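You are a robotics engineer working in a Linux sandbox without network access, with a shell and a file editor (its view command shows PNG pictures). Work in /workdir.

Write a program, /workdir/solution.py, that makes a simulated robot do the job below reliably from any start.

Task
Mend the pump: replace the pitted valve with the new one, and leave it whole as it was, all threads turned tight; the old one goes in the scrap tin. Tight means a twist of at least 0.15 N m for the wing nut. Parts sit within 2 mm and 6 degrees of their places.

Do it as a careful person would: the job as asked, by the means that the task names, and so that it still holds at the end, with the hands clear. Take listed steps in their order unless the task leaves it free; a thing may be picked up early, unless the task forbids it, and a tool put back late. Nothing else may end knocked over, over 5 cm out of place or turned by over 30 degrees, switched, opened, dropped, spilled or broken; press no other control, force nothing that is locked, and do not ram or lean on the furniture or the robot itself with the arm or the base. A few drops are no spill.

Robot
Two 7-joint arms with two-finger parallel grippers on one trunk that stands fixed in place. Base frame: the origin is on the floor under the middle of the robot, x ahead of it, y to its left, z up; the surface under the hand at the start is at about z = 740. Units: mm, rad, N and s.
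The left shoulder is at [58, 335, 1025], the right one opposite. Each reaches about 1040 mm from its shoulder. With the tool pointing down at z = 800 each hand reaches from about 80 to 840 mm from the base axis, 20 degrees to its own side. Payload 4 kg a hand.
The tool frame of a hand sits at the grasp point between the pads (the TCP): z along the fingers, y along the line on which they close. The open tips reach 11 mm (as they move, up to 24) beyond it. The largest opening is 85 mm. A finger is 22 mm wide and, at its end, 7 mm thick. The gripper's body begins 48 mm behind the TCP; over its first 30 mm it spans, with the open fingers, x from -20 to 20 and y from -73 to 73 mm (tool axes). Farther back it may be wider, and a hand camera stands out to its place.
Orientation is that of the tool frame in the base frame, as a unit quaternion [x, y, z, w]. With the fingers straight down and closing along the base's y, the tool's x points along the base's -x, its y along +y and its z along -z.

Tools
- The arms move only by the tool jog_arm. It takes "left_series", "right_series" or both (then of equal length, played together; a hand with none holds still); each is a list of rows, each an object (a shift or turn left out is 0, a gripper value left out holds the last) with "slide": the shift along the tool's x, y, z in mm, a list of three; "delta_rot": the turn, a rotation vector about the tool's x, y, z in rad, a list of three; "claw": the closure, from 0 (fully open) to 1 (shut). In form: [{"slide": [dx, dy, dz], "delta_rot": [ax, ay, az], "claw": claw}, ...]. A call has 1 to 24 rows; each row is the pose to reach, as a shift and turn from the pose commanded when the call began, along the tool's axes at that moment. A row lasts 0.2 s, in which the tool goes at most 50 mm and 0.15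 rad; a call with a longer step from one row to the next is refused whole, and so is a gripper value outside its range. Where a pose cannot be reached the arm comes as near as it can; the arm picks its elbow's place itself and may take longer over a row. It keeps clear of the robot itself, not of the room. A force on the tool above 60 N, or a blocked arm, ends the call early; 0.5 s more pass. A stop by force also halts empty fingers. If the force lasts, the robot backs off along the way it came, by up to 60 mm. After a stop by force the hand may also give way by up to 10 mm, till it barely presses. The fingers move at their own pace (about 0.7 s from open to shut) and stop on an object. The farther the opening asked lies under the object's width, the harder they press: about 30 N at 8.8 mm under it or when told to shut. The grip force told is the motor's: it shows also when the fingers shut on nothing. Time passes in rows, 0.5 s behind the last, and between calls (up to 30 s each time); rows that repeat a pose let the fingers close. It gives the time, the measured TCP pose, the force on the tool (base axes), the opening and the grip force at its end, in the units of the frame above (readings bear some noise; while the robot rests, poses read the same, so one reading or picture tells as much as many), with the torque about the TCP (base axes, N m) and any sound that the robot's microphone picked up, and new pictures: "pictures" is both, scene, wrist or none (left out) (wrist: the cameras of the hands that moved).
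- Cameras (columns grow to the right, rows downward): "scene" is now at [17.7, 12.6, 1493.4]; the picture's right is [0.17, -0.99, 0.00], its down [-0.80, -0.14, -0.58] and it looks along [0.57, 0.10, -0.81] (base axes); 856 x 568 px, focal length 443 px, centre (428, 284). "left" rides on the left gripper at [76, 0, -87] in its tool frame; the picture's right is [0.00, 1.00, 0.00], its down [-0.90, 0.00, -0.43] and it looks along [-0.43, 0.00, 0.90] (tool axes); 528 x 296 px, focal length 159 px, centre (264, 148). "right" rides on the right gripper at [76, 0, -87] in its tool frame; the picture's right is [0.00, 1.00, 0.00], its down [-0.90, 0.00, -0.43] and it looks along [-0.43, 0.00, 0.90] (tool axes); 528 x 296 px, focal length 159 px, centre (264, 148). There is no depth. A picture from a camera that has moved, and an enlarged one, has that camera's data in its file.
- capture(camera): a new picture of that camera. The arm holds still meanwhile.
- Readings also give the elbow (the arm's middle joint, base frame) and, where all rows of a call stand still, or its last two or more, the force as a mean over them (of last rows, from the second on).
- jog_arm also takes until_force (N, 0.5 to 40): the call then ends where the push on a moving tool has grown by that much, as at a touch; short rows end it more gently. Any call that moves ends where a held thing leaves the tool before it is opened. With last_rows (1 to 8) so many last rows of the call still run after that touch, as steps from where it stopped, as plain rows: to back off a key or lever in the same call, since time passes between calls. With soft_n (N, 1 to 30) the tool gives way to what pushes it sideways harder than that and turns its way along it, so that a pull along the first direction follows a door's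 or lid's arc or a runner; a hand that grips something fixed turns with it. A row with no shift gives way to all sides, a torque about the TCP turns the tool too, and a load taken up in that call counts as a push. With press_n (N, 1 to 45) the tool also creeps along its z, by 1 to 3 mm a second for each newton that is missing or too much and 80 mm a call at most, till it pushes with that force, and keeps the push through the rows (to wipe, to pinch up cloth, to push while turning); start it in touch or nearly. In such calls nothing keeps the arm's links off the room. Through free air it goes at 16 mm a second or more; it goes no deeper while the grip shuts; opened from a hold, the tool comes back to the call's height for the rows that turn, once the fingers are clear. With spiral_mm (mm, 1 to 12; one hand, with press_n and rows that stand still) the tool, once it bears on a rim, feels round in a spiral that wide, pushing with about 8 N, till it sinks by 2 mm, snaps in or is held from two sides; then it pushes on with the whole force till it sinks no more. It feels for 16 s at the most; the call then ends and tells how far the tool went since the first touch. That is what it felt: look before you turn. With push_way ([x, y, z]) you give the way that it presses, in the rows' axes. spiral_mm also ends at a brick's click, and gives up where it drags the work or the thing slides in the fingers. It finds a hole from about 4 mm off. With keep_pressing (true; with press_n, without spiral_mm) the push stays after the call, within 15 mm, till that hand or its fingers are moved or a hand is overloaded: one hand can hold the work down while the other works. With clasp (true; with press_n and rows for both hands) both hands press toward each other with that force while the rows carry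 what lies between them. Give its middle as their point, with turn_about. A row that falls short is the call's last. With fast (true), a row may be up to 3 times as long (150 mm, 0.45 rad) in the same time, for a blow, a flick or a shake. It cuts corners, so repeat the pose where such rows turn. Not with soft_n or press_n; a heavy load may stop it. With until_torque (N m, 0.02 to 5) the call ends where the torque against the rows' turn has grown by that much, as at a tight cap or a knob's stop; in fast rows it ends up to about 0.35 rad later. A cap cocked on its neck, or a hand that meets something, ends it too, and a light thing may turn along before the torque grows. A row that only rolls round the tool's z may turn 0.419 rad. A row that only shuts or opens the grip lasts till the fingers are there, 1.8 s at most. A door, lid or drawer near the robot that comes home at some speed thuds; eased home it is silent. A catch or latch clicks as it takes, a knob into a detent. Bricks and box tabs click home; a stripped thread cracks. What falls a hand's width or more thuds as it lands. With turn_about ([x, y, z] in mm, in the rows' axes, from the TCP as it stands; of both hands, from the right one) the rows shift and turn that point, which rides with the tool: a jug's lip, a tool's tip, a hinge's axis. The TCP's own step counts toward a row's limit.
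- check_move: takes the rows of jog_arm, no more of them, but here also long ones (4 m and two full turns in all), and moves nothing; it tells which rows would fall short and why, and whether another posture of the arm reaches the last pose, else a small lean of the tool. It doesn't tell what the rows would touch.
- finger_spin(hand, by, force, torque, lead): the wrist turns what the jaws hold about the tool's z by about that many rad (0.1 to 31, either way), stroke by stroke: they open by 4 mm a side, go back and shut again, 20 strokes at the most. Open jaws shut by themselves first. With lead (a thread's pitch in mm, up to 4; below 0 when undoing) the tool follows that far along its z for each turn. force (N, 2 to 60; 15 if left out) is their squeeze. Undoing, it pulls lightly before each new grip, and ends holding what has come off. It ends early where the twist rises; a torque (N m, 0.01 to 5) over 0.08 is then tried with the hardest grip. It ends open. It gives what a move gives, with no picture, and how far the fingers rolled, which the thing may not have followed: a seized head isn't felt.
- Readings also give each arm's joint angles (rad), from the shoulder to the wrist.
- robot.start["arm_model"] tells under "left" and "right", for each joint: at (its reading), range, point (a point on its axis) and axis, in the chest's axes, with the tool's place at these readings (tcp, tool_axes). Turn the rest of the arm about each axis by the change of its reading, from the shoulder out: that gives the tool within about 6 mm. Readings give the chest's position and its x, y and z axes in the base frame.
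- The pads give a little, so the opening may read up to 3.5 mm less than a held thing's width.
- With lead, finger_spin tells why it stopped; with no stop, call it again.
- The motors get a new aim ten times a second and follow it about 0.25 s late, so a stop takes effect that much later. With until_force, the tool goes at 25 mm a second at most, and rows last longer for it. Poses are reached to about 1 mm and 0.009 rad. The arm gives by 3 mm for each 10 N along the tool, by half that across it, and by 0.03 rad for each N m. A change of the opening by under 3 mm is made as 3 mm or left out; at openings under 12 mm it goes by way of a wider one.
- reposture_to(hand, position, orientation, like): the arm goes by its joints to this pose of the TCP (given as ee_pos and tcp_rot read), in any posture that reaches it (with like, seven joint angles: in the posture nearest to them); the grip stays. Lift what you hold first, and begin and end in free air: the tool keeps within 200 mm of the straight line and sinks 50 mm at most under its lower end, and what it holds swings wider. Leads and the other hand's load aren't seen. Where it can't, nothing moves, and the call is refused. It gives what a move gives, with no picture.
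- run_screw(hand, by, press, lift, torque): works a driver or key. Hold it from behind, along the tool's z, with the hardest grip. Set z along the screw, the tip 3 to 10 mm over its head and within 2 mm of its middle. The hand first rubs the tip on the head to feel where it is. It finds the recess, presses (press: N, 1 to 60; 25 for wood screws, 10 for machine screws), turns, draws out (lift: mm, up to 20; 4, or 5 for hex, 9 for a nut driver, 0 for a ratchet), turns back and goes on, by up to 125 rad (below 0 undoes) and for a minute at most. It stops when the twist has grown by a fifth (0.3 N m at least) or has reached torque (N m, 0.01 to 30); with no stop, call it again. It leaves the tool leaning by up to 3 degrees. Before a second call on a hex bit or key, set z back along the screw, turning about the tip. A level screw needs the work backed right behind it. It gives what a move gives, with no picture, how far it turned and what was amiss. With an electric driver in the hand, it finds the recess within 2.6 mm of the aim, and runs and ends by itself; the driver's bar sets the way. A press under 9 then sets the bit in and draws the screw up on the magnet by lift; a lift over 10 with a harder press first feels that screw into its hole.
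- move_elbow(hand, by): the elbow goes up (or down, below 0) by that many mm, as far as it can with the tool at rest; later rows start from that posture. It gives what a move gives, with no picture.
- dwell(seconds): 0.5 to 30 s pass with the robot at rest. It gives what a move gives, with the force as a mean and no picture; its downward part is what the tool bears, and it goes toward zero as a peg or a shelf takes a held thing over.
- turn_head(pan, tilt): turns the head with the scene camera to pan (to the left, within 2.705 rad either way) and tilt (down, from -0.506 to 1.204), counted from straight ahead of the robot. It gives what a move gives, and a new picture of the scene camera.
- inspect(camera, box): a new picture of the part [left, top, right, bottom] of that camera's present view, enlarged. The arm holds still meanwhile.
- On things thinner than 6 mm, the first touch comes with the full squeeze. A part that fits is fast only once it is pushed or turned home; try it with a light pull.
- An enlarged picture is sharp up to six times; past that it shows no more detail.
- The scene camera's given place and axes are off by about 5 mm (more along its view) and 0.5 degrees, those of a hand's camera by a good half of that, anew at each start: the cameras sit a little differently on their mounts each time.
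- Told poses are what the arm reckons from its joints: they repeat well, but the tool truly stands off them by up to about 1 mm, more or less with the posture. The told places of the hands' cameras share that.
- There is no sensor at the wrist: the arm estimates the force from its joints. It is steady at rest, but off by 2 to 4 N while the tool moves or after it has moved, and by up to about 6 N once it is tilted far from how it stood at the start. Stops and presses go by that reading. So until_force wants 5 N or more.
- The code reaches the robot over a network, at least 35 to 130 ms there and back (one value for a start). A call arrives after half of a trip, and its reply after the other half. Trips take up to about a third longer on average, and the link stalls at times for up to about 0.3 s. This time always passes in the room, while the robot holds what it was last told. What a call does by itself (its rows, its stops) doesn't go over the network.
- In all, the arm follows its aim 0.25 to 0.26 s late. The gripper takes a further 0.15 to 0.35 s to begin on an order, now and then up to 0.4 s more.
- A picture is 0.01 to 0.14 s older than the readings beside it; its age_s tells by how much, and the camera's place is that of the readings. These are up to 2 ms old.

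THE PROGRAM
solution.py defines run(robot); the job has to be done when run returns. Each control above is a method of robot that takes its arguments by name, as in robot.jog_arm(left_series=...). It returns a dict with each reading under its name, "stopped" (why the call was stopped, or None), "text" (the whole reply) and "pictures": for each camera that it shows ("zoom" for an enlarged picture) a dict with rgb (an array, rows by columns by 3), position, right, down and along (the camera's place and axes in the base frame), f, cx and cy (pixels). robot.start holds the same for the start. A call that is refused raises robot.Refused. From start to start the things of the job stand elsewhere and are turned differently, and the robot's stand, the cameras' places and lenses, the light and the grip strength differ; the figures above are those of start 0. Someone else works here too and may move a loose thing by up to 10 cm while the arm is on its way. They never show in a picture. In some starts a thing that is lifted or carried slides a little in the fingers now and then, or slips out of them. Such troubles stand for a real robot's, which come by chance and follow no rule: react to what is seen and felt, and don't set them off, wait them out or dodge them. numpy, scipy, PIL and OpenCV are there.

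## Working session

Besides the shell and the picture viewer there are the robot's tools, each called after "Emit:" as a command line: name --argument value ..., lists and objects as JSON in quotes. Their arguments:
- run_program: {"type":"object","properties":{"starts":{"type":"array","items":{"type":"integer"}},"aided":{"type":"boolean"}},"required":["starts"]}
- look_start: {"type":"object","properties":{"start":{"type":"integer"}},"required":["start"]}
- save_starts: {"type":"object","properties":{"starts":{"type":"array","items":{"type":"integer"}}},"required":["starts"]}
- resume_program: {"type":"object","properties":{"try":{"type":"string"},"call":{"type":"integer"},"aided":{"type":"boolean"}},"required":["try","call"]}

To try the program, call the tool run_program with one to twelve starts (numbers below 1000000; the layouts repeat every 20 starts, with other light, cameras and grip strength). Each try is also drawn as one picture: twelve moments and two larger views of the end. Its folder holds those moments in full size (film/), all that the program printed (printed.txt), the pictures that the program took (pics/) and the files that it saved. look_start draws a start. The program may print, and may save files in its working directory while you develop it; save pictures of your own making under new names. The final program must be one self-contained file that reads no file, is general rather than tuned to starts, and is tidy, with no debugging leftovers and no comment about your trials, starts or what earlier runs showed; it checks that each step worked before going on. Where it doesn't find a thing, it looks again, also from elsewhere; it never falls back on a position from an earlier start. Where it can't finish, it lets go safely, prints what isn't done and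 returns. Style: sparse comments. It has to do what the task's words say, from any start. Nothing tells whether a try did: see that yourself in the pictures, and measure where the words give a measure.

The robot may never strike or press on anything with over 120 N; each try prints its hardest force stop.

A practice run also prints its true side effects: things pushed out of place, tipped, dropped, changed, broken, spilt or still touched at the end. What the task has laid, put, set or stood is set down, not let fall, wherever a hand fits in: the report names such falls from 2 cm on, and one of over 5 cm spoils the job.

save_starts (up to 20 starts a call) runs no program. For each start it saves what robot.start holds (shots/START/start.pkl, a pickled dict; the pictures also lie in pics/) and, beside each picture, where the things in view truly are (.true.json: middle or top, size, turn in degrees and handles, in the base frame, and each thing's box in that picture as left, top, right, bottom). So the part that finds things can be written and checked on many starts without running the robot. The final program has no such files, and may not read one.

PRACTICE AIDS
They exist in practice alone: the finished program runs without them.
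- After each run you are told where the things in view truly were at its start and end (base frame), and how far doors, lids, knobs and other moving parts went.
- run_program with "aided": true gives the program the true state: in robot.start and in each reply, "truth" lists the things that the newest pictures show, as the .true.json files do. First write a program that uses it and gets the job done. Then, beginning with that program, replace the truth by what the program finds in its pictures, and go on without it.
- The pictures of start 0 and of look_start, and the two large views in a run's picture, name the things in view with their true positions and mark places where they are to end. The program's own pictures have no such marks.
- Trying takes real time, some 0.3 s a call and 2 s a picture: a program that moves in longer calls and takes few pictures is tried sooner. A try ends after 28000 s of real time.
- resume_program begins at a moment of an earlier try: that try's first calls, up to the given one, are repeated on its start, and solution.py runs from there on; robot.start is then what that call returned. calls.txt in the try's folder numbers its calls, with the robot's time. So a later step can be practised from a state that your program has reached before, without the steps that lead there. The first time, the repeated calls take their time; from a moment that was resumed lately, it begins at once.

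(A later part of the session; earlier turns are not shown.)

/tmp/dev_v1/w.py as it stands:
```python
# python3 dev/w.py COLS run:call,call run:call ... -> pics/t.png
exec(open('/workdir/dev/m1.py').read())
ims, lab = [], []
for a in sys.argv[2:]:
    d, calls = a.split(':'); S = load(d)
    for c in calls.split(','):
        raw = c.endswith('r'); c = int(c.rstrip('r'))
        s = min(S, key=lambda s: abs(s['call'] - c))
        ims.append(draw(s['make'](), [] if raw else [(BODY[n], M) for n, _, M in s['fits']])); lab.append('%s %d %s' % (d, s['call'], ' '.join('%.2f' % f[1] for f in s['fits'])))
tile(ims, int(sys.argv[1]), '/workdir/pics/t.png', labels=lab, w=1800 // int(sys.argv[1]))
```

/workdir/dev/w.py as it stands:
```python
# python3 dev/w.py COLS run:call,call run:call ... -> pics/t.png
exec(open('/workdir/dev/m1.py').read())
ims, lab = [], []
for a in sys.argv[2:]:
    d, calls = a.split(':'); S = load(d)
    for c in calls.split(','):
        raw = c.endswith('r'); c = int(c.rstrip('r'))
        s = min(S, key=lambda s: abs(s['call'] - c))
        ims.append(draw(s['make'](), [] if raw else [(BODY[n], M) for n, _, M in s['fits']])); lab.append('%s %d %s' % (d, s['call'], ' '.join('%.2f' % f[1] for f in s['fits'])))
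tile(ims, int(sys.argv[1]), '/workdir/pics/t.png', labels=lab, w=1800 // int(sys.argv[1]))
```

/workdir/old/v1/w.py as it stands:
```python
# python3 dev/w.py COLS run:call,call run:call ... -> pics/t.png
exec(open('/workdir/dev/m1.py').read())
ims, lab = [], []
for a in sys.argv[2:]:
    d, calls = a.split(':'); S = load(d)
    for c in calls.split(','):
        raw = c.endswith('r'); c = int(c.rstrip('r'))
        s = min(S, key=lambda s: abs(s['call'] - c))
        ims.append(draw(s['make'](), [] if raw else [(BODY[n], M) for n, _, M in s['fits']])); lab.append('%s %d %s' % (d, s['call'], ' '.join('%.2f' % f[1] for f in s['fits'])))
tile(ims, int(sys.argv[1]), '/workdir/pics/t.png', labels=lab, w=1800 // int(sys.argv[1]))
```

Emit:
run_program --starts '[54,65,6,7,48,44,61,62,63,79]' --aided true

```text
start 54: the program ran to its end; ended at 807 s after 399 calls; force stops 0; side effects: none; picture: runs/027_start54/film.png
truly, at the start (base frame, mm): new valve middle [460.0, 225.0, 773.0], turned -79.0 degrees; air vessel middle [515.0, 100.0, 838.0], turned -90.0 degrees; clamp bar middle [515.0, 100.0, 864.0], turned -90.0 degrees; wing nut middle [515.0, 140.0, 879.0], turned -90.0 degrees; wing nut middle [515.0, 60.0, 879.0], turned -90.0 degrees; pump tin top [580.0, -75.0, 759.0], turned -90.0 degrees; grease cup middle [375.0, 415.0, 758.0], turned -90.0 degrees; safety valve middle [455.0, 415.0, 769.0], turned -90.0 degrees
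truly, at the end (base frame, mm): new valve middle [515.0, 99.0, 816.0], turned -73.0 degrees; air vessel middle [515.0, 99.0, 838.0], turned -102.0 degrees; clamp bar middle [515.0, 99.0, 864.0], turned -91.0 degrees; wing nut middle [515.0, 139.0, 879.0], turned 79.0 degrees; wing nut middle [515.0, 59.0, 879.0], turned 84.0 degrees; pitted valve middle [579.0, -75.0, 777.0], turned 180.0 degrees; pump tin top [580.0, -75.0, 759.0], turned -90.0 degrees; engine lamp middle [453.0, 485.0, 773.0], turned -90.0 degrees; whistle middle [455.0, 550.0, 777.0], turned -90.0 degrees; safety valve middle [455.0, 415.0, 769.0], turned -90.0 degrees; grease cup middle [375.0, 485.0, 758.0], turned -90.0 degrees; carrying block middle [570.0, 495.0, 752.0], turned -90.0 degrees; engine lamp middle [373.0, 550.0, 773.0], turned -90.0 degrees; grease cup middle [375.0, 415.0, 758.0], turned -90.0 degrees; wooden tray middle [470.0, -320.0, 754.0], turned -90.0 degrees; duster middle [723.0, -310.0, 753.0], its own corners [[613.0, -208.0, 745.0], [622.0, -423.0, 741.0], [830.0, -438.0, 741.0], [834.0, -185.0, 741.0]], 37% lying open
[399] The pump is mended.

start 65: the program ran to its end; ended at 626 s after 336 calls; force stops 0; side effects: none; picture: runs/027_start65/film.png
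truly, at the start (base frame, mm): new valve middle [491.0, 4.0, 773.0], turned 12.0 degrees; air vessel middle [565.0, -100.0, 838.0], turned -90.0 degrees; clamp bar middle [565.0, -100.0, 864.0], turned -90.0 degrees; wing nut middle [565.0, -60.0, 879.0], turned -90.0 degrees; wing nut middle [565.0, -140.0, 879.0], turned -90.0 degrees; pump tin top [630.0, -275.0, 759.0], turned -90.0 degrees; safety valve middle [505.0, 215.0, 769.0], turned -90.0 degrees; grease cup middle [425.0, 215.0, 758.0], turned -90.0 degrees; engine lamp middle [503.0, 285.0, 773.0], turned -90.0 degrees; grease cup middle [425.0, 285.0, 758.0], turned -90.0 degrees; whistle middle [505.0, 350.0, 777.0], turned -90.0 degrees; engine lamp middle [423.0, 350.0, 773.0], turned -90.0 degrees; feed pump middle [595.0, -100.0, 817.0], turned -90.0 degrees; scrap tin middle [630.0, -275.0, 766.0], turned -90.0 degrees; pump kit board middle [560.0, -100.0, 758.0], turned -90.0 degrees; carrying block middle [620.0, 295.0, 752.0], turned -90.0 degrees
truly, at the end (base frame, mm): new valve middle [491.0, 4.0, 773.0], turned 12.0 degrees; air vessel middle [525.0, -208.0, 782.0], turned -89.0 degrees; clamp bar middle [461.0, -128.0, 760.0], turned -90.0 degrees; wing nut middle [569.0, 16.0, 765.0], turned -103.0 degrees; wing nut middle [637.0, -1.0, 765.0], turned -94.0 degrees; pitted valve middle [630.0, -276.0, 777.0], turned 1.0 degrees; pump tin top [630.0, -275.0, 759.0], turned -90.0 degrees; whistle middle [505.0, 350.0, 777.0], turned -90.0 degrees; wooden tray middle [520.0, -520.0, 754.0], turned -90.0 degrees; engine lamp middle [423.0, 350.0, 773.0], turned -90.0 degrees; engine lamp middle [503.0, 285.0, 773.0], turned -90.0 degrees; grease cup middle [425.0, 285.0, 758.0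], turned -90.0 degrees; carrying block middle [620.0, 295.0, 752.0], turned -90.0 degrees; scrap tin middle [630.0, -275.0, 766.0], turned -90.0 degrees; safety valve middle [505.0, 215.0, 769.0], turned -90.0 degrees; grease cup middle [425.0, 215.0, 758.0], turned -90.0 degrees
[220] Trouble: the scrap tin is not to be found.
[251] Trouble: the scrap tin is not to be found.
[278] Trouble: the scrap tin is not to be found.
[309] Trouble: the scrap tin is not to be found.
[335] Trouble: the scrap tin is not to be found.
[336] Not done: put the pitted valve in the scrap tin; fit the new valve; fit the air vessel; fit the clamp bar; tighten the left wing nut; tighten the right wing nut.

start 6: the program ran to its end; ended at 799 s after 423 calls; force stops 0; side effects: none; picture: runs/027_start6/film.png
truly, at the start (base frame, mm): new valve middle [619.0, 282.0, 754.0], turned 70.0 degrees; air vessel middle [515.0, 0.0, 838.0], turned -90.0 degrees; clamp bar middle [515.0, 0.0, 864.0], turned -90.0 degrees; wing nut middle [515.0, 40.0, 879.0], turned -90.0 degrees; wing nut middle [515.0, -40.0, 879.0], turned -90.0 degrees; pump tin top [580.0, -175.0, 759.0], turned -90.0 degrees; safety valve middle [455.0, 315.0, 769.0], turned -90.0 degrees; grease cup middle [375.0, 315.0, 758.0], turned -90.0 degrees; engine lamp middle [453.0, 385.0, 773.0], turned -90.0 degrees; grease cup middle [375.0, 385.0, 758.0], turned -90.0 degrees; scrap tin middle [580.0, -175.0, 766.0], turned -90.0 degrees; whistle middle [455.0, 450.0, 777.0], turned -90.0 degrees; engine lamp middle [373.0, 450.0, 773.0], turned -90.0 degrees; feed pump middle [545.0, 0.0, 817.0], turned -90.0 degrees; carrying block middle [570.0, 395.0, 752.0], turned -90.0 degrees
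truly, at the end (base frame, mm): new valve middle [489.0, -113.0, 773.0], turned -124.0 degrees; air vessel middle [588.0, -100.0, 782.0], turned -90.0 degrees; clamp bar middle [412.0, -28.0, 760.0], turned -90.0 degrees; wing nut middle [583.0, 105.0, 765.0], turned -90.0 degrees; wing nut middle [467.0, 113.0, 765.0], turned -88.0 degrees; pitted valve middle [580.0, -175.0, 777.0], turned 0.0 degrees; pump tin top [580.0, -175.0, 759.0], turned -90.0 degrees; whistle middle [455.0, 450.0, 777.0], turned -90.0 degrees; engine lamp middle [453.0, 385.0, 773.0], turned -90.0 degrees; engine lamp middle [373.0, 450.0, 773.0], turned -90.0 degrees; wooden tray middle [470.0, -420.0, 754.0], turned -90.0 degrees; carrying block middle [570.0, 397.0, 752.0], turned -89.0 degrees; grease cup middle [375.0, 385.0, 758.0], turned -90.0 degrees; safety valve middle [455.0, 315.0, 769.0], turned -90.0 degrees; grease cup middle [375.0, 315.0, 758.0], turned -90.0 degrees; duster middle [723.0, -410.0, 753.0], its own corners [[613.0, -308.0, 745.0], [623.0, -522.0, 741.0], [830.0, -538.0, 741.0], [834.0, -285.0, 741.0]], 37% lying open
[267] Trouble: the scrap tin is not to be found.
[306] Trouble: the scrap tin is not to be found.
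[345] Trouble: the scrap tin is not to be found.
[385] Trouble: the scrap tin is not to be found.
[422] Trouble: the scrap tin is not to be found.
[423] Not done: put the pitted valve in the scrap tin; fit the new valve; fit the air vessel; fit the clamp bar; tighten the left wing nut; tighten the right wing nut.

start 7: the program ran to its end; ended at 438 s after 206 calls; force stops 0; side effects: none; picture: runs/027_start7/film.png
truly, at the start (base frame, mm): new valve middle [553.0, 71.0, 767.0], turned -105.0 degrees; air vessel middle [565.0, -100.0, 838.0], turned -90.0 degrees; clamp bar middle [565.0, -100.0, 864.0], turned -90.0 degrees; wing nut middle [565.0, -60.0, 879.0], turned -90.0 degrees; wing nut middle [565.0, -140.0, 879.0], turned -90.0 degrees; pump tin top [575.0, -239.0, 759.0], turned 7.0 degrees; safety valve middle [505.0, 215.0, 769.0], turned -90.0 degrees; grease cup middle [425.0, 215.0, 758.0], turned -90.0 degrees; engine lamp middle [503.0, 285.0, 773.0], turned -90.0 degrees; grease cup middle [425.0, 285.0, 758.0], turned -90.0 degrees; whistle middle [505.0, 350.0, 777.0], turned -90.0 degrees; feed pump middle [595.0, -100.0, 817.0], turned -90.0 degrees; engine lamp middle [423.0, 350.0, 773.0], turned -90.0 degrees; pump kit board middle [560.0, -100.0, 758.0], turned -90.0 degrees; scrap tin middle [575.0, -239.0, 766.0], turned 7.0 degrees; carrying block middle [620.0, 295.0, 752.0], turned -90.0 degrees
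truly, at the end (base frame, mm): new valve middle [476.0, -14.0, 773.0], turned 34.0 degrees; air vessel middle [565.0, -101.0, 838.0], turned -90.0 degrees; clamp bar middle [487.0, -122.0, 760.0], turned -92.0 degrees; wing nut middle [633.0, 3.0, 765.0], turned 90.0 degrees; wing nut middle [565.0, 12.0, 765.0], turned -105.0 degrees; pump tin top [575.0, -239.0, 759.0], turned 6.0 degrees; whistle middle [505.0, 350.0, 777.0], turned -90.0 degrees; wooden tray middle [520.0, -520.0, 754.0], turned -90.0 degrees; engine lamp middle [423.0, 350.0, 773.0], turned -90.0 degrees; engine lamp middle [503.0, 285.0, 773.0], turned -90.0 degrees; grease cup middle [425.0, 285.0, 758.0], turned -90.0 degrees; carrying block middle [620.0, 295.0, 752.0], turned -90.0 degrees; scrap tin middle [575.0, -239.0, 766.0], turned 6.0 degrees; safety valve middle [505.0, 215.0, 769.0], turned -90.0 degrees; grease cup middle [425.0, 215.0, 758.0], turned -90.0 degrees; duster middle [773.0, -510.0, 753.0], its own corners [[663.0, -408.0, 745.0], [672.0, -623.0, 741.0], [880.0, -638.0, 741.0], [884.0, -385.0, 741.0]], 37% lying open
[95] Trouble: the left wing nut slipped out of the fingers.
[192] Trouble: the clamp bar slipped out of the fingers.
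[199] Trouble: the fingers cannot get at the clamp bar.
[201] Trouble: the fingers cannot get at the clamp bar.
[203] Trouble: the fingers cannot get at the clamp bar.
[205] Trouble: the fingers cannot get at the clamp bar.
[206] Not done: take the clamp bar off; take the air vessel off; put the pitted valve in the scrap tin; fit the new valve; fit the air vessel; fit the clamp bar; tighten the left wing nut; tighten the right wing nut.

start 48: the program ran to its end; ended at 1303 s after 750 calls; force stops 0; side effects: none; picture: runs/027_start48/film.png
truly, at the start (base frame, mm): new valve middle [580.0, 60.0, 773.0], turned 158.0 degrees; air vessel middle [665.0, 50.0, 838.0], turned -90.0 degrees; clamp bar middle [665.0, 50.0, 864.0], turned -90.0 degrees; wing nut middle [665.0, 90.0, 879.0], turned -90.0 degrees; wing nut middle [665.0, 10.0, 879.0], turned -90.0 degrees; pump tin top [730.0, -125.0, 759.0], turned -90.0 degrees; wooden tray middle [620.0, -370.0, 754.0], turned -90.0 degrees
truly, at the end (base frame, mm): new valve middle [666.0, 50.0, 816.0], turned -111.0 degrees; air vessel middle [665.0, 50.0, 838.0], turned -97.0 degrees; clamp bar middle [665.0, 50.0, 864.0], turned -90.0 degrees; wing nut middle [666.0, 90.0, 879.0], turned 86.0 degrees; wing nut middle [665.0, 10.0, 879.0], turned 85.0 degrees; pitted valve middle [729.0, -125.0, 777.0], turned 18.0 degrees; pump tin top [730.0, -125.0, 759.0], turned -90.0 degrees; engine lamp middle [523.0, 500.0, 773.0], turned -90.0 degrees; grease cup middle [525.0, 435.0, 758.0], turned -90.0 degrees; whistle middle [605.0, 500.0, 777.0], turned -90.0 degrees; grease cup middle [525.0, 365.0, 758.0], turned -90.0 degrees; engine lamp middle [603.0, 435.0, 773.0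], turned -90.0 degrees; safety valve middle [605.0, 365.0, 769.0], turned -90.0 degrees; wooden tray middle [620.0, -370.0, 754.0], turned -90.0 degrees; carrying block middle [720.0, 445.0, 752.0], turned -90.0 degrees
[226] Trouble: the scrap tin is not to be made out.
[476] Trouble: the left wing nut cannot be brought to the pump.
[594] Trouble: the left wing nut is not where it was.
[750] The pump is mended.

start 44: the program ran to its end; ended at 705 s after 332 calls; force stops 0; side effects: none; picture: runs/027_start44/film.png
truly, at the start (base frame, mm): new valve middle [600.0, 58.0, 773.0], turned -125.0 degrees; air vessel middle [665.0, -50.0, 838.0], turned -90.0 degrees; clamp bar middle [665.0, -50.0, 864.0], turned -90.0 degrees; wing nut middle [665.0, -10.0, 879.0], turned -90.0 degrees; wing nut middle [665.0, -90.0, 879.0], turned -90.0 degrees; pump tin top [730.0, -225.0, 759.0], turned -90.0 degrees; grease cup middle [525.0, 265.0, 758.0], turned -90.0 degrees; safety valve middle [605.0, 265.0, 769.0], turned -90.0 degrees; grease cup middle [525.0, 335.0, 758.0], turned -90.0 degrees; engine lamp middle [603.0, 335.0, 773.0], turned -90.0 degrees; engine lamp middle [523.0, 400.0, 773.0], turned -90.0 degrees; whistle middle [605.0, 400.0, 777.0], turned -90.0 degrees; feed pump middle [695.0, -50.0, 817.0], turned -90.0 degrees; pump kit board middle [660.0, -50.0, 758.0], turned -90.0 degrees
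truly, at the end (base frame, mm): new valve middle [600.0, 58.0, 773.0], turned -125.0 degrees; air vessel middle [725.0, -149.0, 782.0], turned -90.0 degrees; clamp bar middle [577.0, -225.0, 760.0], turned -90.0 degrees; wing nut middle [617.0, -169.0, 765.0], turned -101.0 degrees; wing nut middle [561.0, -70.0, 765.0], turned 88.0 degrees; pitted valve middle [730.0, -224.0, 777.0], turned 0.0 degrees; pump tin top [730.0, -225.0, 759.0], turned -90.0 degrees; engine lamp middle [523.0, 400.0, 773.0], turned -90.0 degrees; whistle middle [605.0, 400.0, 777.0], turned -90.0 degrees; grease cup middle [525.0, 335.0, 758.0], turned -90.0 degrees; wooden tray middle [620.0, -470.0, 754.0], turned -90.0 degrees; engine lamp middle [603.0, 335.0, 773.0], turned -90.0 degrees; grease cup middle [525.0, 265.0, 758.0], turned -90.0 degrees; safety valve middle [605.0, 265.0, 769.0], turned -90.0 degrees; carrying block middle [720.0, 345.0, 752.0], turned -90.0 degrees; scrap tin middle [730.0, -225.0, 766.0], turned -90.0 degrees
[215] Trouble: the scrap tin is not to be found.
[243] Trouble: the scrap tin is not to be found.
[271] Trouble: the scrap tin is not to be found.
[299] Trouble: the scrap tin is not to be found.
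[331] Trouble: the scrap tin is not to be found.
[332] Not done: put the pitted valve in the scrap tin; fit the new valve; fit the air vessel; fit the clamp bar; tighten the left wing nut; tighten the right wing nut.

start 61: the program ran to its end; ended at 732 s after 383 calls; force stops 0; side effects: none; picture: runs/027_start61/film.png
truly, at the start (base frame, mm): new valve middle [565.0, 121.0, 773.0], turned 31.0 degrees; air vessel middle [515.0, 0.0, 838.0], turned -90.0 degrees; clamp bar middle [515.0, 0.0, 864.0], turned -90.0 degrees; wing nut middle [515.0, 40.0, 879.0], turned -90.0 degrees; wing nut middle [515.0, -40.0, 879.0], turned -90.0 degrees; pump tin top [580.0, -175.0, 759.0], turned -90.0 degrees; scrap tin middle [580.0, -175.0, 766.0], turned -90.0 degrees; wooden tray middle [470.0, -420.0, 754.0], turned -90.0 degrees; safety valve middle [455.0, 315.0, 769.0], turned -90.0 degrees; feed pump middle [545.0, 0.0, 817.0], turned -90.0 degrees; grease cup middle [375.0, 315.0, 758.0], turned -90.0 degrees; pump kit board middle [510.0, 0.0, 758.0], turned -90.0 degrees; engine lamp middle [453.0, 385.0, 773.0], turned -90.0 degrees; grease cup middle [375.0, 385.0, 758.0], turned -90.0 degrees
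truly, at the end (base frame, mm): new valve middle [565.0, 121.0, 773.0], turned 31.0 degrees; air vessel middle [419.0, -97.0, 782.0], turned -90.0 degrees; clamp bar middle [412.0, 27.0, 760.0], turned -90.0 degrees; wing nut middle [488.0, -117.0, 765.0], turned -93.0 degrees; wing nut middle [467.0, 116.0, 765.0], turned -79.0 degrees; pitted valve middle [581.0, -175.0, 777.0], turned 1.0 degrees; pump tin top [580.0, -175.0, 759.0], turned -90.0 degrees; whistle middle [455.0, 450.0, 777.0], turned -90.0 degrees; engine lamp middle [453.0, 385.0, 773.0], turned -90.0 degrees; engine lamp middle [373.0, 450.0, 773.0], turned -90.0 degrees; wooden tray middle [470.0, -420.0, 754.0], turned -90.0 degrees; carrying block middle [570.0, 395.0, 752.0], turned -90.0 degrees; grease cup middle [375.0, 385.0, 758.0], turned -90.0 degrees; safety valve middle [455.0, 315.0, 769.0], turned -90.0 degrees; grease cup middle [375.0, 315.0, 758.0], turned -90.0 degrees; duster middle [723.0, -410.0, 753.0], its own corners [[613.0, -308.0, 745.0], [622.0, -523.0, 741.0], [830.0, -538.0, 741.0], [834.0, -285.0, 741.0]], 37% lying open
[228] Trouble: the scrap tin is not to be found.
[266] Trouble: the scrap tin is not to be found.
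[308] Trouble: the scrap tin is not to be found.
[344] Trouble: the scrap tin is not to be found.
[382] Trouble: the scrap tin is not to be found.
[383] Not done: put the pitted valve in the scrap tin; fit the new valve; fit the air vessel; fit the clamp bar; tighten the left wing nut; tighten the right wing nut.

start 62: the program ran to its end; ended at 691 s after 350 calls; force stops 0; side effects: none; picture: runs/027_start62/film.png
truly, at the start (base frame, mm): new valve middle [449.0, 229.0, 773.0], turned 159.0 degrees; air vessel middle [465.0, 0.0, 838.0], turned -90.0 degrees; clamp bar middle [465.0, 0.0, 864.0], turned -90.0 degrees; wing nut middle [465.0, 40.0, 879.0], turned -90.0 degrees; wing nut middle [465.0, -40.0, 879.0], turned -90.0 degrees; pump tin top [530.0, -175.0, 759.0], turned -90.0 degrees; scrap tin middle [530.0, -175.0, 766.0], turned -90.0 degrees; feed pump middle [495.0, 0.0, 817.0], turned -90.0 degrees; safety valve middle [405.0, 315.0, 769.0], turned -90.0 degrees; pump kit board middle [460.0, 0.0, 758.0], turned -90.0 degrees; grease cup middle [325.0, 315.0, 758.0], turned -90.0 degrees; engine lamp middle [403.0, 385.0, 773.0], turned -90.0 degrees; grease cup middle [325.0, 385.0, 758.0], turned -90.0 degrees; wooden tray middle [420.0, -420.0, 754.0], turned -90.0 degrees; whistle middle [405.0, 450.0, 777.0], turned -90.0 degrees; carrying block middle [520.0, 395.0, 752.0], turned -90.0 degrees
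truly, at the end (base frame, mm): new valve middle [449.0, 229.0, 773.0], turned 159.0 degrees; air vessel middle [425.0, 107.0, 782.0], turned -90.0 degrees; clamp bar middle [361.0, -28.0, 760.0], turned -90.0 degrees; wing nut middle [513.0, 112.0, 765.0], turned -85.0 degrees; wing nut middle [441.0, -116.0, 765.0], turned -95.0 degrees; pitted valve middle [529.0, -174.0, 777.0], turned 0.0 degrees; pump tin top [530.0, -175.0, 759.0], turned -90.0 degrees; whistle middle [405.0, 450.0, 777.0], turned -90.0 degrees; engine lamp middle [403.0, 385.0, 773.0], turned -90.0 degrees; carrying block middle [520.0, 395.0, 752.0], turned -90.0 degrees; wooden tray middle [420.0, -420.0, 754.0], turned -90.0 degrees; engine lamp middle [323.0, 450.0, 773.0], turned -90.0 degrees; safety valve middle [405.0, 315.0, 769.0], turned -90.0 degrees; grease cup middle [325.0, 385.0, 758.0], turned -90.0 degrees; duster middle [673.0, -410.0, 753.0], its own corners [[563.0, -308.0, 745.0], [572.0, -523.0, 741.0], [780.0, -538.0, 741.0], [784.0, -285.0, 741.0]], 37% lying open; grease cup middle [325.0, 315.0, 758.0], turned -90.0 degrees
[219] Trouble: the scrap tin is not to be found.
[253] Trouble: the scrap tin is not to be found.
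[287] Trouble: the scrap tin is not to be found.
[319] Trouble: the scrap tin is not to be found.
[349] Trouble: the scrap tin is not to be found.
[350] Not done: put the pitted valve in the scrap tin; fit the new valve; fit the air vessel; fit the clamp bar; tighten the left wing nut; tighten the right wing nut.

start 63: the program ran to its end; ended at 659 s after 355 calls; force stops 0; side effects: none; picture: runs/027_start63/film.png
truly, at the start (base frame, mm): new valve middle [584.0, 55.0, 773.0], turned -68.0 degrees; air vessel middle [465.0, -100.0, 838.0], turned -90.0 degrees; clamp bar middle [465.0, -100.0, 864.0], turned -90.0 degrees; wing nut middle [465.0, -60.0, 879.0], turned -90.0 degrees; wing nut middle [465.0, -140.0, 879.0], turned -90.0 degrees; pump tin top [530.0, -275.0, 759.0], turned -90.0 degrees; feed pump middle [495.0, -100.0, 817.0], turned -90.0 degrees; pump kit board middle [460.0, -100.0, 758.0], turned -90.0 degrees; safety valve middle [405.0, 215.0, 769.0], turned -90.0 degrees; scrap tin middle [530.0, -275.0, 766.0], turned -90.0 degrees; carrying block middle [520.0, 295.0, 752.0], turned -90.0 degrees; engine lamp middle [403.0, 285.0, 773.0], turned -90.0 degrees; grease cup middle [325.0, 215.0, 758.0], turned -90.0 degrees; leaflet middle [811.0, -145.0, 873.0], turned -90.0 degrees
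truly, at the end (base frame, mm): new valve middle [584.0, 55.0, 773.0], turned -68.0 degrees; air vessel middle [526.0, -199.0, 782.0], turned -90.0 degrees; clamp bar middle [357.0, -47.0, 760.0], turned -90.0 degrees; wing nut middle [465.0, 12.0, 765.0], turned -89.0 degrees; wing nut middle [537.0, 1.0, 765.0], turned -84.0 degrees; pitted valve middle [530.0, -276.0, 777.0], turned 0.0 degrees; pump tin top [530.0, -275.0, 759.0], turned -90.0 degrees; wooden tray middle [420.0, -520.0, 754.0], turned -90.0 degrees; whistle middle [405.0, 350.0, 777.0], turned -90.0 degrees; engine lamp middle [323.0, 350.0, 773.0], turned -90.0 degrees; carrying block middle [520.0, 295.0, 752.0], turned -90.0 degrees; engine lamp middle [403.0, 285.0, 773.0], turned -90.0 degrees; scrap tin middle [530.0, -275.0, 766.0], turned -90.0 degrees; duster middle [673.0, -510.0, 753.0], its own corners [[563.0, -408.0, 745.0], [572.0, -623.0, 741.0], [780.0, -638.0, 741.0], [784.0, -385.0, 741.0]], 37% lying open; grease cup middle [325.0, 285.0, 758.0], turned -90.0 degrees; safety valve middle [405.0, 215.0, 769.0], turned -90.0 degrees
[218] Trouble: the scrap tin is not to be found.
[254] Trouble: the scrap tin is not to be found.
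[286] Trouble: the scrap tin is not to be found.
[320] Trouble: the scrap tin is not to be found.
[354] Trouble: the scrap tin is not to be found.
[355] Not done: put the pitted valve in the scrap tin; fit the new valve; fit the air vessel; fit the clamp bar; tighten the left wing nut; tighten the right wing nut.

start 79: the program ran to its end; ended at 766 s after 389 calls; force stops 0; side effects: none; picture: runs/027_start79/film.png
truly, at the start (base frame, mm): new valve middle [481.0, 180.0, 773.0], turned -34.0 degrees; air vessel middle [515.0, 50.0, 838.0], turned -90.0 degrees; clamp bar middle [515.0, 50.0, 864.0], turned -90.0 degrees; wing nut middle [515.0, 90.0, 879.0], turned -90.0 degrees; wing nut middle [515.0, 10.0, 879.0], turned -90.0 degrees; pump tin top [580.0, -125.0, 759.0], turned -90.0 degrees; scrap tin middle [580.0, -125.0, 766.0], turned -90.0 degrees; wooden tray middle [470.0, -370.0, 754.0], turned -90.0 degrees; feed pump middle [545.0, 50.0, 817.0], turned -90.0 degrees; safety valve middle [455.0, 365.0, 769.0], turned -90.0 degrees; grease cup middle [375.0, 365.0, 758.0], turned -90.0 degrees; pump kit board middle [510.0, 50.0, 758.0], turned -90.0 degrees; engine lamp middle [453.0, 435.0, 773.0], turned -90.0 degrees; grease cup middle [375.0, 435.0, 758.0], turned -90.0 degrees
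truly, at the end (base frame, mm): new valve middle [481.0, 180.0, 773.0], turned -34.0 degrees; air vessel middle [579.0, -45.0, 782.0], turned -90.0 degrees; clamp bar middle [415.0, -41.0, 760.0], turned -90.0 degrees; wing nut middle [572.0, 162.0, 765.0], turned -88.0 degrees; wing nut middle [495.0, -66.0, 765.0], turned -81.0 degrees; pitted valve middle [581.0, -125.0, 777.0], turned 0.0 degrees; pump tin top [580.0, -125.0, 759.0], turned -90.0 degrees; whistle middle [455.0, 500.0, 777.0], turned -90.0 degrees; engine lamp middle [453.0, 435.0, 773.0], turned -90.0 degrees; engine lamp middle [373.0, 500.0, 773.0], turned -90.0 degrees; safety valve middle [455.0, 365.0, 769.0], turned -90.0 degrees; carrying block middle [570.0, 445.0, 752.0], turned -90.0 degrees; grease cup middle [375.0, 435.0, 758.0], turned -90.0 degrees; wooden tray middle [470.0, -370.0, 754.0], turned -90.0 degrees; grease cup middle [375.0, 365.0, 758.0], turned -90.0 degrees; duster middle [723.0, -360.0, 753.0], its own corners [[613.0, -258.0, 745.0], [623.0, -472.0, 741.0], [830.0, -488.0, 741.0], [834.0, -235.0, 741.0]], 37% lying open
[230] Trouble: the scrap tin is not to be found.
[269] Trouble: the scrap tin is not to be found.
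[313] Trouble: the scrap tin is not to be found.
[350] Trouble: the scrap tin is not to be found.
[388] Trouble: the scrap tin is not to be found.
[389] Not done: put the pitted valve in the scrap tin; fit the new valve; fit the air vessel; fit the clamp bar; tighten the left wing nut; tighten the right wing nut.
```

```bash
cd /workdir; grep -n "scrap tin" runs/027_start61/log.txt | head -14 | cut -c1-200; echo; grep -v "^ *[0-9]* *[0-9.]* *\. " runs/027_start7/log.txt | sed -n '/PRINT.*left wing nut slipped/,$p' | cut -c1-200 | head -150
```

```text
21:  14   23.0   * sightings scrap tin 0.66 [ 578.  -174.8  754.3] h1.56 t0.0 err [-2.   0.2  6.3] tyaw -90.0 ttilt None cpu 1.0
22:  14   23.0   * sightings scrap tin 0.66 [ 578.3 -174.7  754.3] h1.54 t0.0 err [-1.7  0.3  6.3] tyaw -90.0 ttilt None cpu 1.0
284: 169  360.7   bring pitted valve scrap tin 100
307: 180  379.4   visit scrap tin
309: 181  382.6    see right scrap tin 15
310: 182  382.6     * follow scrap tin 0.58 [ 580.8 -176.1  754.3] h1.57 t0.0 err [ 0.8 -1.1  6.3] tyaw -90.0 ttilt None cpu 0.2
311: 182  382.6     * match scrap tin 0.59 [ 581.  -176.2  754.3] h1.57 t0.0 err [ 1.  -1.2  6.3] tyaw -90.0 ttilt None cpu 0.6
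326: 190  392.6   visit scrap tin
328: 191  394.1    see right scrap tin 15
329: 192  394.1     * follow scrap tin 0.07 [ 579.2 -176.2  754.3] h1.56 t0.0 err [-0.8 -1.2  6.3] tyaw -90.0 ttilt None cpu 0.2
330: 192  394.1     * match scrap tin 0.07 [ 579.2 -176.2  754.3] h1.56 t0.0 err [-0.8 -1.2  6.3] tyaw -90.0 ttilt None cpu 0.6
332: 192  394.1    find scrap tin
335: 196  401.4     * sightings scrap tin 0.40 [ 580.  -175.7  754.3] h1.63 t0.0 err [ 0.  -0.7  6.3] tyaw -90.0 ttilt None cpu 0.6
336: 196  401.4     follow_up scrap tin [ 580.  -175.7  754.3] h1.63 t0.0

  95  200.3  PRINT Trouble: the left wing nut slipped out of the fingers.
  95  200.3  recover
  98  204.6  lay_aside left wing nut
  98  204.6   take left wing nut
  98  204.6    visit left wing nut
  98  204.6     find left wing nut
  98  204.6      changes left wing nut
 100  207.8       -> ([549.1  11.2 754.9] h0.00 t0.0 [ 535.3 -100.5  754.9] h0.00 t0.0 [564.9 -60.2 868.6] h1.57 t0.0)
 100  207.8      follow_up left wing nut [549.1  11.2 754.9] h0.00 t0.0
 102  211.8       * follow left wing nut 0.41 [556.8  15.4 754.7] h-0.00 t0.0 err [ 0.8  0.4 -0.3] tyaw -102.0 ttilt 0 cpu 0.1
 102  211.8       * match left wing nut 0.73 [557.1  15.4 753.6] h1.36 t0.0 err [ 1.1  0.4 -1.4] tyaw -102.0 ttilt 0 cpu 7.9
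 102  211.8       -> (0.73 [557.1  15.4 753.6] h1.36 t0.0)
 103  221.5     see left left wing nut 15
 104  221.5      * follow left wing nut 0.74 [557.   15.4 754.3] h1.36 t0.0 err [ 1.   0.4 -0.8] tyaw -102.0 ttilt 0 cpu 0.1
 104  221.5      -> True
 104  221.5    close_on left left wing nut
 104  221.5     best_pick left left wing nut
 104  221.5      -> ([557.   15.4 780.7] 4.50 0 15.90 True)
 107  231.4     see left left wing nut
 108  231.4      * follow left wing nut 0.71 [556.4  14.6 755.3] h1.36 t0.0 err [ 0.4 -0.4  0.3] tyaw -102.0 ttilt 0 cpu 0.1
 108  231.4      -> True
 108  231.4     best_pick left left wing nut
 108  231.4      -> ([556.4  14.6 781.8] 4.50 0 15.90 True)
 114  242.5   put_on_board left (left)
 114  242.5    free_spot left 0.00 [ 0.2  0.  26.3] h0.00 t179.8 (left)
 115  242.5     -> ([632.8   3.2 754.9] 1.57)
 115  242.5    set_down left [632.8   3.2 754.9] 1.57
 119  250.3     * hold left wing nut True 0.75 [ 0.2  0.  26.3] -> [ 0.8 -0.  30.2] pitch 0.2 err [ 0.7 -0.1  0.5] tyaw 90.0 ttilt 0
 121  254.8     let_go left
 123  257.2     see left left wing nut
 124  257.2      * follow left wing nut 0.72 [632.7   3.  755.7] h-1.57 t0.0 err [-0.3 -0.   0.7] tyaw 90.0 ttilt 0 cpu 0.1
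 124  257.2      -> True
 124  257.2     -> True
 124  257.2    -> True
 124  257.2  lay_aside right wing nut
 124  257.2   take right wing nut
 124  257.2    visit pump
 128  267.1     see right pump 15
 129  267.1      * follow pump 0.77 [ 564.8 -101.5  754.9] h-0.00 t0.0 err [-0.2 -0.6 -0.1] tyaw -90.0 ttilt 0 cpu 0.2
 129  267.1      -> True
 129  267.1    unscrew right right wing nut
 129  267.1     grip_nut right right wing nut 1
 129  267.1      see_nut right right wing nut
 132  269.9      * nut undone 0.27 err [-0.6 -0.4  0.1] tyaw -90.0 ttilt 0
 151  340.0     comes_off right
 153  341.7      -> False
 155  349.9     comes_off right
 157  351.5      -> False
 159  359.2     comes_off right
 161  360.8      -> False
 163  369.6     comes_off right
 165  371.4      -> False
 167  379.4     comes_off right
 168  380.3      -> True
 171  385.3   put_on_board right (right)
 171  385.3    free_spot right 0.00 [-0.   0.  26.5] h0.00 t180.0 (right)
 172  385.3     -> ([564.8  11.2 754.9] -1.57)
 172  385.3    set_down right [564.8  11.2 754.9] -1.57
 175  389.3     * hold right wing nut True 0.72 [-0.   0.  26.5] -> [-0.  -0.  25.9] pitch -0.0 err [-0.4 -0.2 -0.1] tyaw -105.0 ttilt 0
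 177  393.8     let_go right
 179  396.3     see right right wing nut
 180  396.3      * follow right wing nut 0.70 [564.4  11.4 754.9] h-1.83 t0.0 err [-0.6 -0.6 -0.1] tyaw -105.0 ttilt 0 cpu 0.1
 180  396.3      -> True
 180  396.3     -> True
 180  396.3    -> True
 180  396.3  lay_aside clamp bar
 180  396.3   take clamp bar
 180  396.3    visit pump
 182  399.0     see right pump 15
 183  399.0      * follow pump 0.77 [ 564.4 -100.7  754.8] h0.00 t0.0 err [-0.6  0.4 -0.2] tyaw -90.0 ttilt 0 cpu 0.2
 183  399.0      -> True
 183  399.0    close_on right clamp bar
 183  399.0     best_pick right clamp bar
 183  399.0      -> ([ 564.4 -100.7  884.7] -1.57 0.00 21.90 True)
 184  400.6     see right clamp bar
 185  400.6      * follow clamp bar 0.87 [ 564.6 -101.7  859.1] h1.57 t0.0 err [-0.4 -0.7 -0.3] tyaw -90.0 ttilt 0 cpu 0.1
 185  400.6      -> True
 185  400.6     best_pick right clamp bar
 185  400.6      -> ([ 564.6 -101.7  885. ] -1.57 0.00 21.90 True)
 190  407.9   put_on_board right (right)
 190  407.9    free_spot right -0.00 [ 0.5  0.  25.5] h3.14 t180.0 (right)
 191  407.9     -> ([ 460.8 -128.8  754.9] -1.57)
 191  407.9    set_down right [ 460.8 -128.8  754.9] -1.57
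 192  409.7  PRINT Trouble: the clamp bar slipped out of the fingers.
 192  409.7  recover
 193  410.9  lay_aside clamp bar
 193  410.9   take clamp bar
 193  410.9    visit clamp bar
 193  410.9     find clamp bar
 193  410.9      changes clamp bar
 195  413.5       -> ([ 487.9 -124.2  754.9] h0.00 t0.0 [ 599.7 -142.4  754.9] h0.00 t0.0 [ 564.4 -100.7  858.8] h1.57 t0.0)
 195  413.5      follow_up clamp bar [ 487.9 -124.2  754.9] h0.00 t0.0
 197  416.9       * follow clamp bar 0.14 [ 486.8 -122.8  754.9] h0.00 t0.0 err [-0.2 -0.8 -0.4] tyaw -92.0 ttilt 0 cpu 0.1
 197  416.9       * match clamp bar 0.83 [ 486.8 -122.8  755.4] h1.54 t0.0 err [-0.2 -0.8  0.1] tyaw -92.0 ttilt 0 cpu 12.0
 197  416.9       -> (0.83 [ 486.8 -122.8  755.4] h1.54 t0.0)
 198  430.7     see right clamp bar 15
 199  430.7      * follow clamp bar 0.80 [ 486.9 -122.8  755.6] h1.54 t0.0 err [-0.1 -0.8  0.3] tyaw -92.0 ttilt 0 cpu 0.1
 199  430.7      -> True
 199  430.7    close_on right clamp bar
 199  430.7     best_pick right clamp bar
 199  430.7  PRINT Trouble: the fingers cannot get at the clamp bar.
 199  430.7  recover
 199  430.7  lay_aside clamp bar
 199  430.7   take clamp bar
 199  430.7    visit clamp bar
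 200  432.1     see right clamp bar 15
 201  432.1      * follow clamp bar 0.79 [ 486.9 -122.8  755.6] h1.54 t0.0 err [-0.1 -0.8  0.2] tyaw -92.0 ttilt 0 cpu 0.1
 201  432.1      -> True
 201  432.1    close_on right clamp bar
 201  432.1     best_pick right clamp bar
 201  432.1  PRINT Trouble: the fingers cannot get at the clamp bar.
 201  432.1  recover
 201  432.1  lay_aside clamp bar
 201  432.1   take clamp bar
 201  432.1    visit clamp bar
 202  433.5     see right clamp bar 15
 203  433.5      * follow clamp bar 0.80 [ 487.2 -122.4  755.9] h1.54 t0.0 err [ 0.2 -0.4  0.5] tyaw -92.0 ttilt 0 cpu 0.1
 203  433.5      -> True
 203  433.5    close_on right clamp bar
 203  433.5     best_pick right clamp bar
 203  433.5  PRINT Trouble: the fingers cannot get at the clamp bar.
 203  433.5  recover
 203  433.5  lay_aside clamp bar
 203  433.5   take clamp bar
 203  433.5    visit clamp bar
 204  434.9     see right clamp bar 15
 205  434.9      * follow clamp bar 0.79 [ 486.8 -122.6  755.7] h1.54 t0.0 err [-0.2 -0.6  0.4] tyaw -92.0 ttilt 0 cpu 0.1
 205  434.9      -> True
 205  434.9    close_on right clamp bar
 205  434.9     best_pick right clamp bar
 205  434.9  PRINT Trouble: the fingers cannot get at the clamp bar.
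 205  434.9  recover
 206  438.1  PRINT Not done: take the clamp bar off; take the air vessel off; put the pitted valve in the scrap tin; fit the new valve; fit the air vessel; fit the clamp bar; tighten the left wing nut
```

```bash
cd /workdir; grep -v "^ *[0-9]* *[0-9.]* *\. " runs/027_start48/log.txt | sed -n '/start_thread left/,/PRINT.*cannot be brought/p' | cut -c1-180 | head -75; grep -n "PRINT" -B8 runs/027_start48/log.txt | grep -v " \. [lr] " | tail -12 | cut -c1-200
```

```text
 315  578.4   start_thread left wing nut
 315  578.4    bring left wing nut pump 185
 315  578.4     take left wing nut [664.7  49.6 940.2]
 315  578.4      visit left wing nut [664.7  49.6 940.2]
 317  582.7       see left left wing nut 15
 318  582.7        * follow left wing nut 0.72 [712.4 162.1 754.7] h1.42 t0.0 err [-0.6  0.1 -0.4] tyaw -98.0 ttilt 0 cpu 0.1
 318  582.7        -> True
 318  582.7      close_on left left wing nut
 318  582.7       best_pick left left wing nut
 319  582.7        check_move every row is in reach
 319  582.7        -> ([713.4 168.4 780.4] 1.42 0.35 15.90 True)
 322  588.6       see left left wing nut
 323  588.6        * follow left wing nut 0.69 [712.6 162.6 755.8] h1.42 t0.0 err [-0.4  0.6  0.7] tyaw -98.0 ttilt 0 cpu 0.1
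 323  588.6        -> True
 323  588.6       best_pick left left wing nut
 324  588.6        check_move every row is in reach
 324  588.6        -> ([713.5 168.8 781.5] 1.42 0.35 15.90 True)
 330  599.0     put_on_board left (left)
 330  599.0      free_spot left 0.35 [-3.6  0.  26.4] h0.00 t159.8 (left)
 332  599.0       check_move every row is in reach
 332  599.0       -> ([664.9 158.4 755.8] 1.57)
 332  599.0      set_down left [664.9 158.4 755.8] 1.57
 336  604.0       * hold left wing nut True 0.75 [-3.6  0.  26.4] -> [-3.2  0.  26.1] pitch 20.2 err [ 0.3 -0.3  1.3] tyaw -90.0 ttilt 0
 338  608.4       let_go left
 340  610.5       see left left wing nut
 341  610.5        * follow left wing nut 0.72 [664.7 158.2 756.4] h1.57 t0.0 err [-0.3  0.2  1.3] tyaw -90.0 ttilt 0 cpu 0.1
 341  610.5        -> True
 341  610.5       -> True
 341  610.5      -> True
 341  610.5     take left wing nut [664.7  49.6 940.2]
 341  610.5      visit left wing nut [664.7  49.6 940.2]
 344  616.4       see left left wing nut 15
 345  616.4        * follow left wing nut 0.72 [665.  157.6 755.8] h1.57 t0.0 err [ 0.  -0.4  0.8] tyaw -90.0 ttilt 0 cpu 0.1
 345  616.4        -> True
 345  616.4      close_on left left wing nut
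 345  616.4       best_pick left left wing nut
 346  616.4        check_move every row is in reach
 346  616.4        -> ([665.  163.9 781.6] 1.57 0.35 15.90 True)
 349  622.5       see left left wing nut
 350  622.5        * follow left wing nut 0.71 [664.4 157.9 756.1] h1.57 t0.0 err [-0.6 -0.1  1. ] tyaw -90.0 ttilt 0 cpu 0.1
 350  622.5        -> True
 350  622.5       best_pick left left wing nut
 351  622.5        check_move every row is in reach
 351  622.5        -> ([664.4 164.3 781.9] 1.57 0.35 15.90 True)
 357  632.9     put_on_board left (left)
 357  632.9      free_spot left 0.35 [-3.3  0.  26.3] h0.00 t159.8 (left)
 359  632.9       check_move every row is in reach
 359  632.9       -> ([664.9 158.4 755.8] 1.57)
 359  632.9      set_down left [664.9 158.4 755.8] 1.57
 363  637.4       * hold left wing nut True 0.73 [-3.3  0.  26.3] -> [-3.   0.1 26. ] pitch 20.2 err [-0.2  0.3  1.1] tyaw -90.0 ttilt 1
 365  641.7       let_go left
 367  644.0       see left left wing nut
 368  644.0        * follow left wing nut 0.71 [665.3 158.3 756.4] h1.57 t0.0 err [0.3 0.3 1.3] tyaw -90.0 ttilt 0 cpu 0.1
 368  644.0        -> True
 368  644.0       -> True
 368  644.0      -> True
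 368  644.0     take left wing nut [664.7  49.6 940.2]
 368  644.0      visit left wing nut [664.7  49.6 940.2]
 371  649.9       see left left wing nut 15
 372  649.9        * follow left wing nut 0.71 [665.4 157.8 755.7] h1.57 t0.0 err [ 0.4 -0.2  0.7] tyaw -90.0 ttilt 0 cpu 0.1
 372  649.9        -> True
 372  649.9      close_on left left wing nut
 372  649.9       best_pick left left wing nut
 373  649.9        check_move every row is in reach
 373  649.9        -> ([665.4 164.2 781.5] 1.57 0.35 15.90 True)
 376  655.9       see left left wing nut
 377  655.9        * follow left wing nut 0.71 [665.  158.3 756. ] h1.57 t0.0 err [-0.   0.3  1. ] tyaw -90.0 ttilt 0 cpu 0.1
 377  655.9        -> True
 377  655.9       best_pick left left wing nut
 378  655.9        check_move every row is in reach
 378  655.9        -> ([665.  164.7 781.8] 1.57 0.35 15.90 True)
 384  666.1     put_on_board left (left)
 384  666.1      free_spot left 0.35 [-2.5  0.  26.4] h0.00 t159.9 (left)
 386  666.1       check_move every row is in reach
 386  666.1       -> ([664.9 158.4 755.8] 1.57)
849: 476  780.1  PRINT Trouble: the left wing nut cannot be brought to the pump.
--
1050- 590  923.4        -> ([665.6 163.8 781.2] 1.57 0.35 15.90 True)
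1054- 593  930.9       see left left wing nut
1055- 594  930.9        * follow left wing nut 0.00 [665.4 157.5 755.5] h1.57 t0.0 err [ 18.4 -66.5   0.4] tyaw -103.0 ttilt 0 cpu 0.1
1056- 594  930.9        * match left wing nut 0.00 [0. 0. 0.] h0.00 t0.0 err [-625.   62. -755.] tyaw -93.0 ttilt 0 cpu 1.1
1057- 594  930.9        -> False
1058: 594  930.9  PRINT Trouble: the left wing nut is not where it was.
--
1274- 745 1295.3   see_nut left right wing nut
1277- 748 1297.8   * nut undone 0.36 err [ 0.  -0.4  0.8] tyaw 85.0 ttilt 0
1280: 750 1302.6  PRINT The pump is mended.
```

```bash
cd /workdir; grep -h "follow scrap tin" runs/025_*/log.txt | awk '{printf "%s ", $7}'; echo; for d in runs/027_*; do grep -h "follow scrap tin" $d/log.txt | head -2 | awk '{printf "%s ", $7}'; echo -n "| "; done; echo; grep -n "tin" runs/027_start48/log.txt | cut -c1-150 | sed -n 1,40p; python3 dev/w.py 3 027_start61:182,192,192r 027_start48:226 027_start7:199,199r
```

```text
0.71 0.60 0.52 0.62 0.76 0.58 0.74 0.68 0.68 0.63 0.59 
0.66 0.07 | 0.82 0.42 | 0.60 0.53 | 0.63 -0.04 | 0.58 0.07 | 0.69 0.08 | 0.64 -0.04 | 0.67 0.17 | | 0.51 0.11 | 
10:   7    8.9     * sightings pump 0.66 [673.5  54.8 755.6] h-0.00 t0.0 no truth cpu 4.6
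21:  14   22.5   * sightings scrap tin 0.64 [ 729.3 -125.8  754.8] h1.57 t0.0 err [-0.7 -0.8  6.8] tyaw -90.0 ttilt None cpu 0.7
22:  14   22.5   * sightings new valve 0.76 [578.5  60.8 755.6] h0.00 t0.0 err [-1.5  0.8  0.6] tyaw 158.0 ttilt 0 cpu 5.2
23:  14   22.5   * sightings new valve 0.39 [520.5 366.7 760.4] h-2.54 t61.8 err [-72.6 297.7  -4.1] tyaw 158.0 ttilt 0 cpu 5.2
24:  14   22.5   * sightings new valve 0.51 [628.2 384.4 754.6] h0.00 t0.0 err [ 48.2 324.4  -0.4] tyaw 158.0 ttilt 0 cpu 5.2
25:  14   22.5   * sightings new valve 0.43 [ 744.6 -257.3  772.9] h-0.89 t110.0 err [ 175.3 -330.5   -6.3] tyaw 158.0 ttilt 0 cpu 5.2
282: 168  372.8   bring pitted valve scrap tin 100
346: 199  418.6   visit scrap tin
348: 200  422.0    see right scrap tin 15
349: 201  422.0     * follow scrap tin 0.82 [ 729.6 -124.8  754.8] h1.57 t0.0 err [-0.4  0.2  6.8] tyaw -90.0 ttilt None cpu 0.2
366: 210  432.3   visit scrap tin
368: 211  435.2    see right scrap tin 15
369: 212  435.2     * follow scrap tin 0.42 [ 729.6 -125.   754.8] h1.58 t0.0 err [-0.4 -0.   6.8] tyaw -90.0 ttilt None cpu 0.2
370: 212  435.2     * match scrap tin 0.42 [ 729.6 -125.   754.8] h1.58 t0.0 err [-0.4 -0.   6.8] tyaw -90.0 ttilt None cpu 0.6
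372: 212  435.2    find scrap tin
379: 222  451.7     * sightings scrap tin 0.33 [ 730.1 -125.   754.8] h1.57 t0.0 err [0.1 0.  6.8] tyaw -90.0 ttilt None cpu 0.3
380: 222  451.7     follow_up scrap tin [ 730.1 -125.   754.8] h1.57 t0.0
382: 224  452.9      * follow scrap tin 0.76 [ 729.  -123.9  754.8] h1.58 t0.0 err [-1.   1.1  6.8] tyaw -90.0 ttilt None cpu 0.2
385: 225  454.0    see right scrap tin 15
386: 226  454.0     * follow scrap tin 0.36 [ 730.2 -125.   754.8] h1.57 t0.0 err [0.2 0.  6.8] tyaw -90.0 ttilt None cpu 0.2
387: 226  454.0     * match scrap tin 0.36 [ 730.2 -125.   754.8] h1.57 t0.0 err [0.2 0.  6.8] tyaw -90.0 ttilt None cpu 0.6
389: 226  454.0  PRINT Trouble: the scrap tin is not to be made out.
392: 226  454.0   bring pitted valve scrap tin 100
420: 240  472.5   visit scrap tin
422: 241  473.6    see right scrap tin 15
423: 242  473.6     * follow scrap tin 0.83 [ 729.4 -124.9  754.8] h1.57 t0.0 err [-0.6  0.1  6.8] tyaw -90.0 ttilt None cpu 0.2
440: 251  483.9   visit scrap tin
442: 252  486.9    see right scrap tin 15
443: 253  486.9     * follow scrap tin 0.59 [ 730.  -124.3  754.8] h1.57 t0.0 err [-0.   0.7  6.8] tyaw -90.0 ttilt None cpu 0.2
444: 253  486.9     * match scrap tin 0.59 [ 730.  -124.3  754.8] h1.57 t0.0 err [-0.   0.7  6.8] tyaw -90.0 ttilt None cpu 0.7
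```

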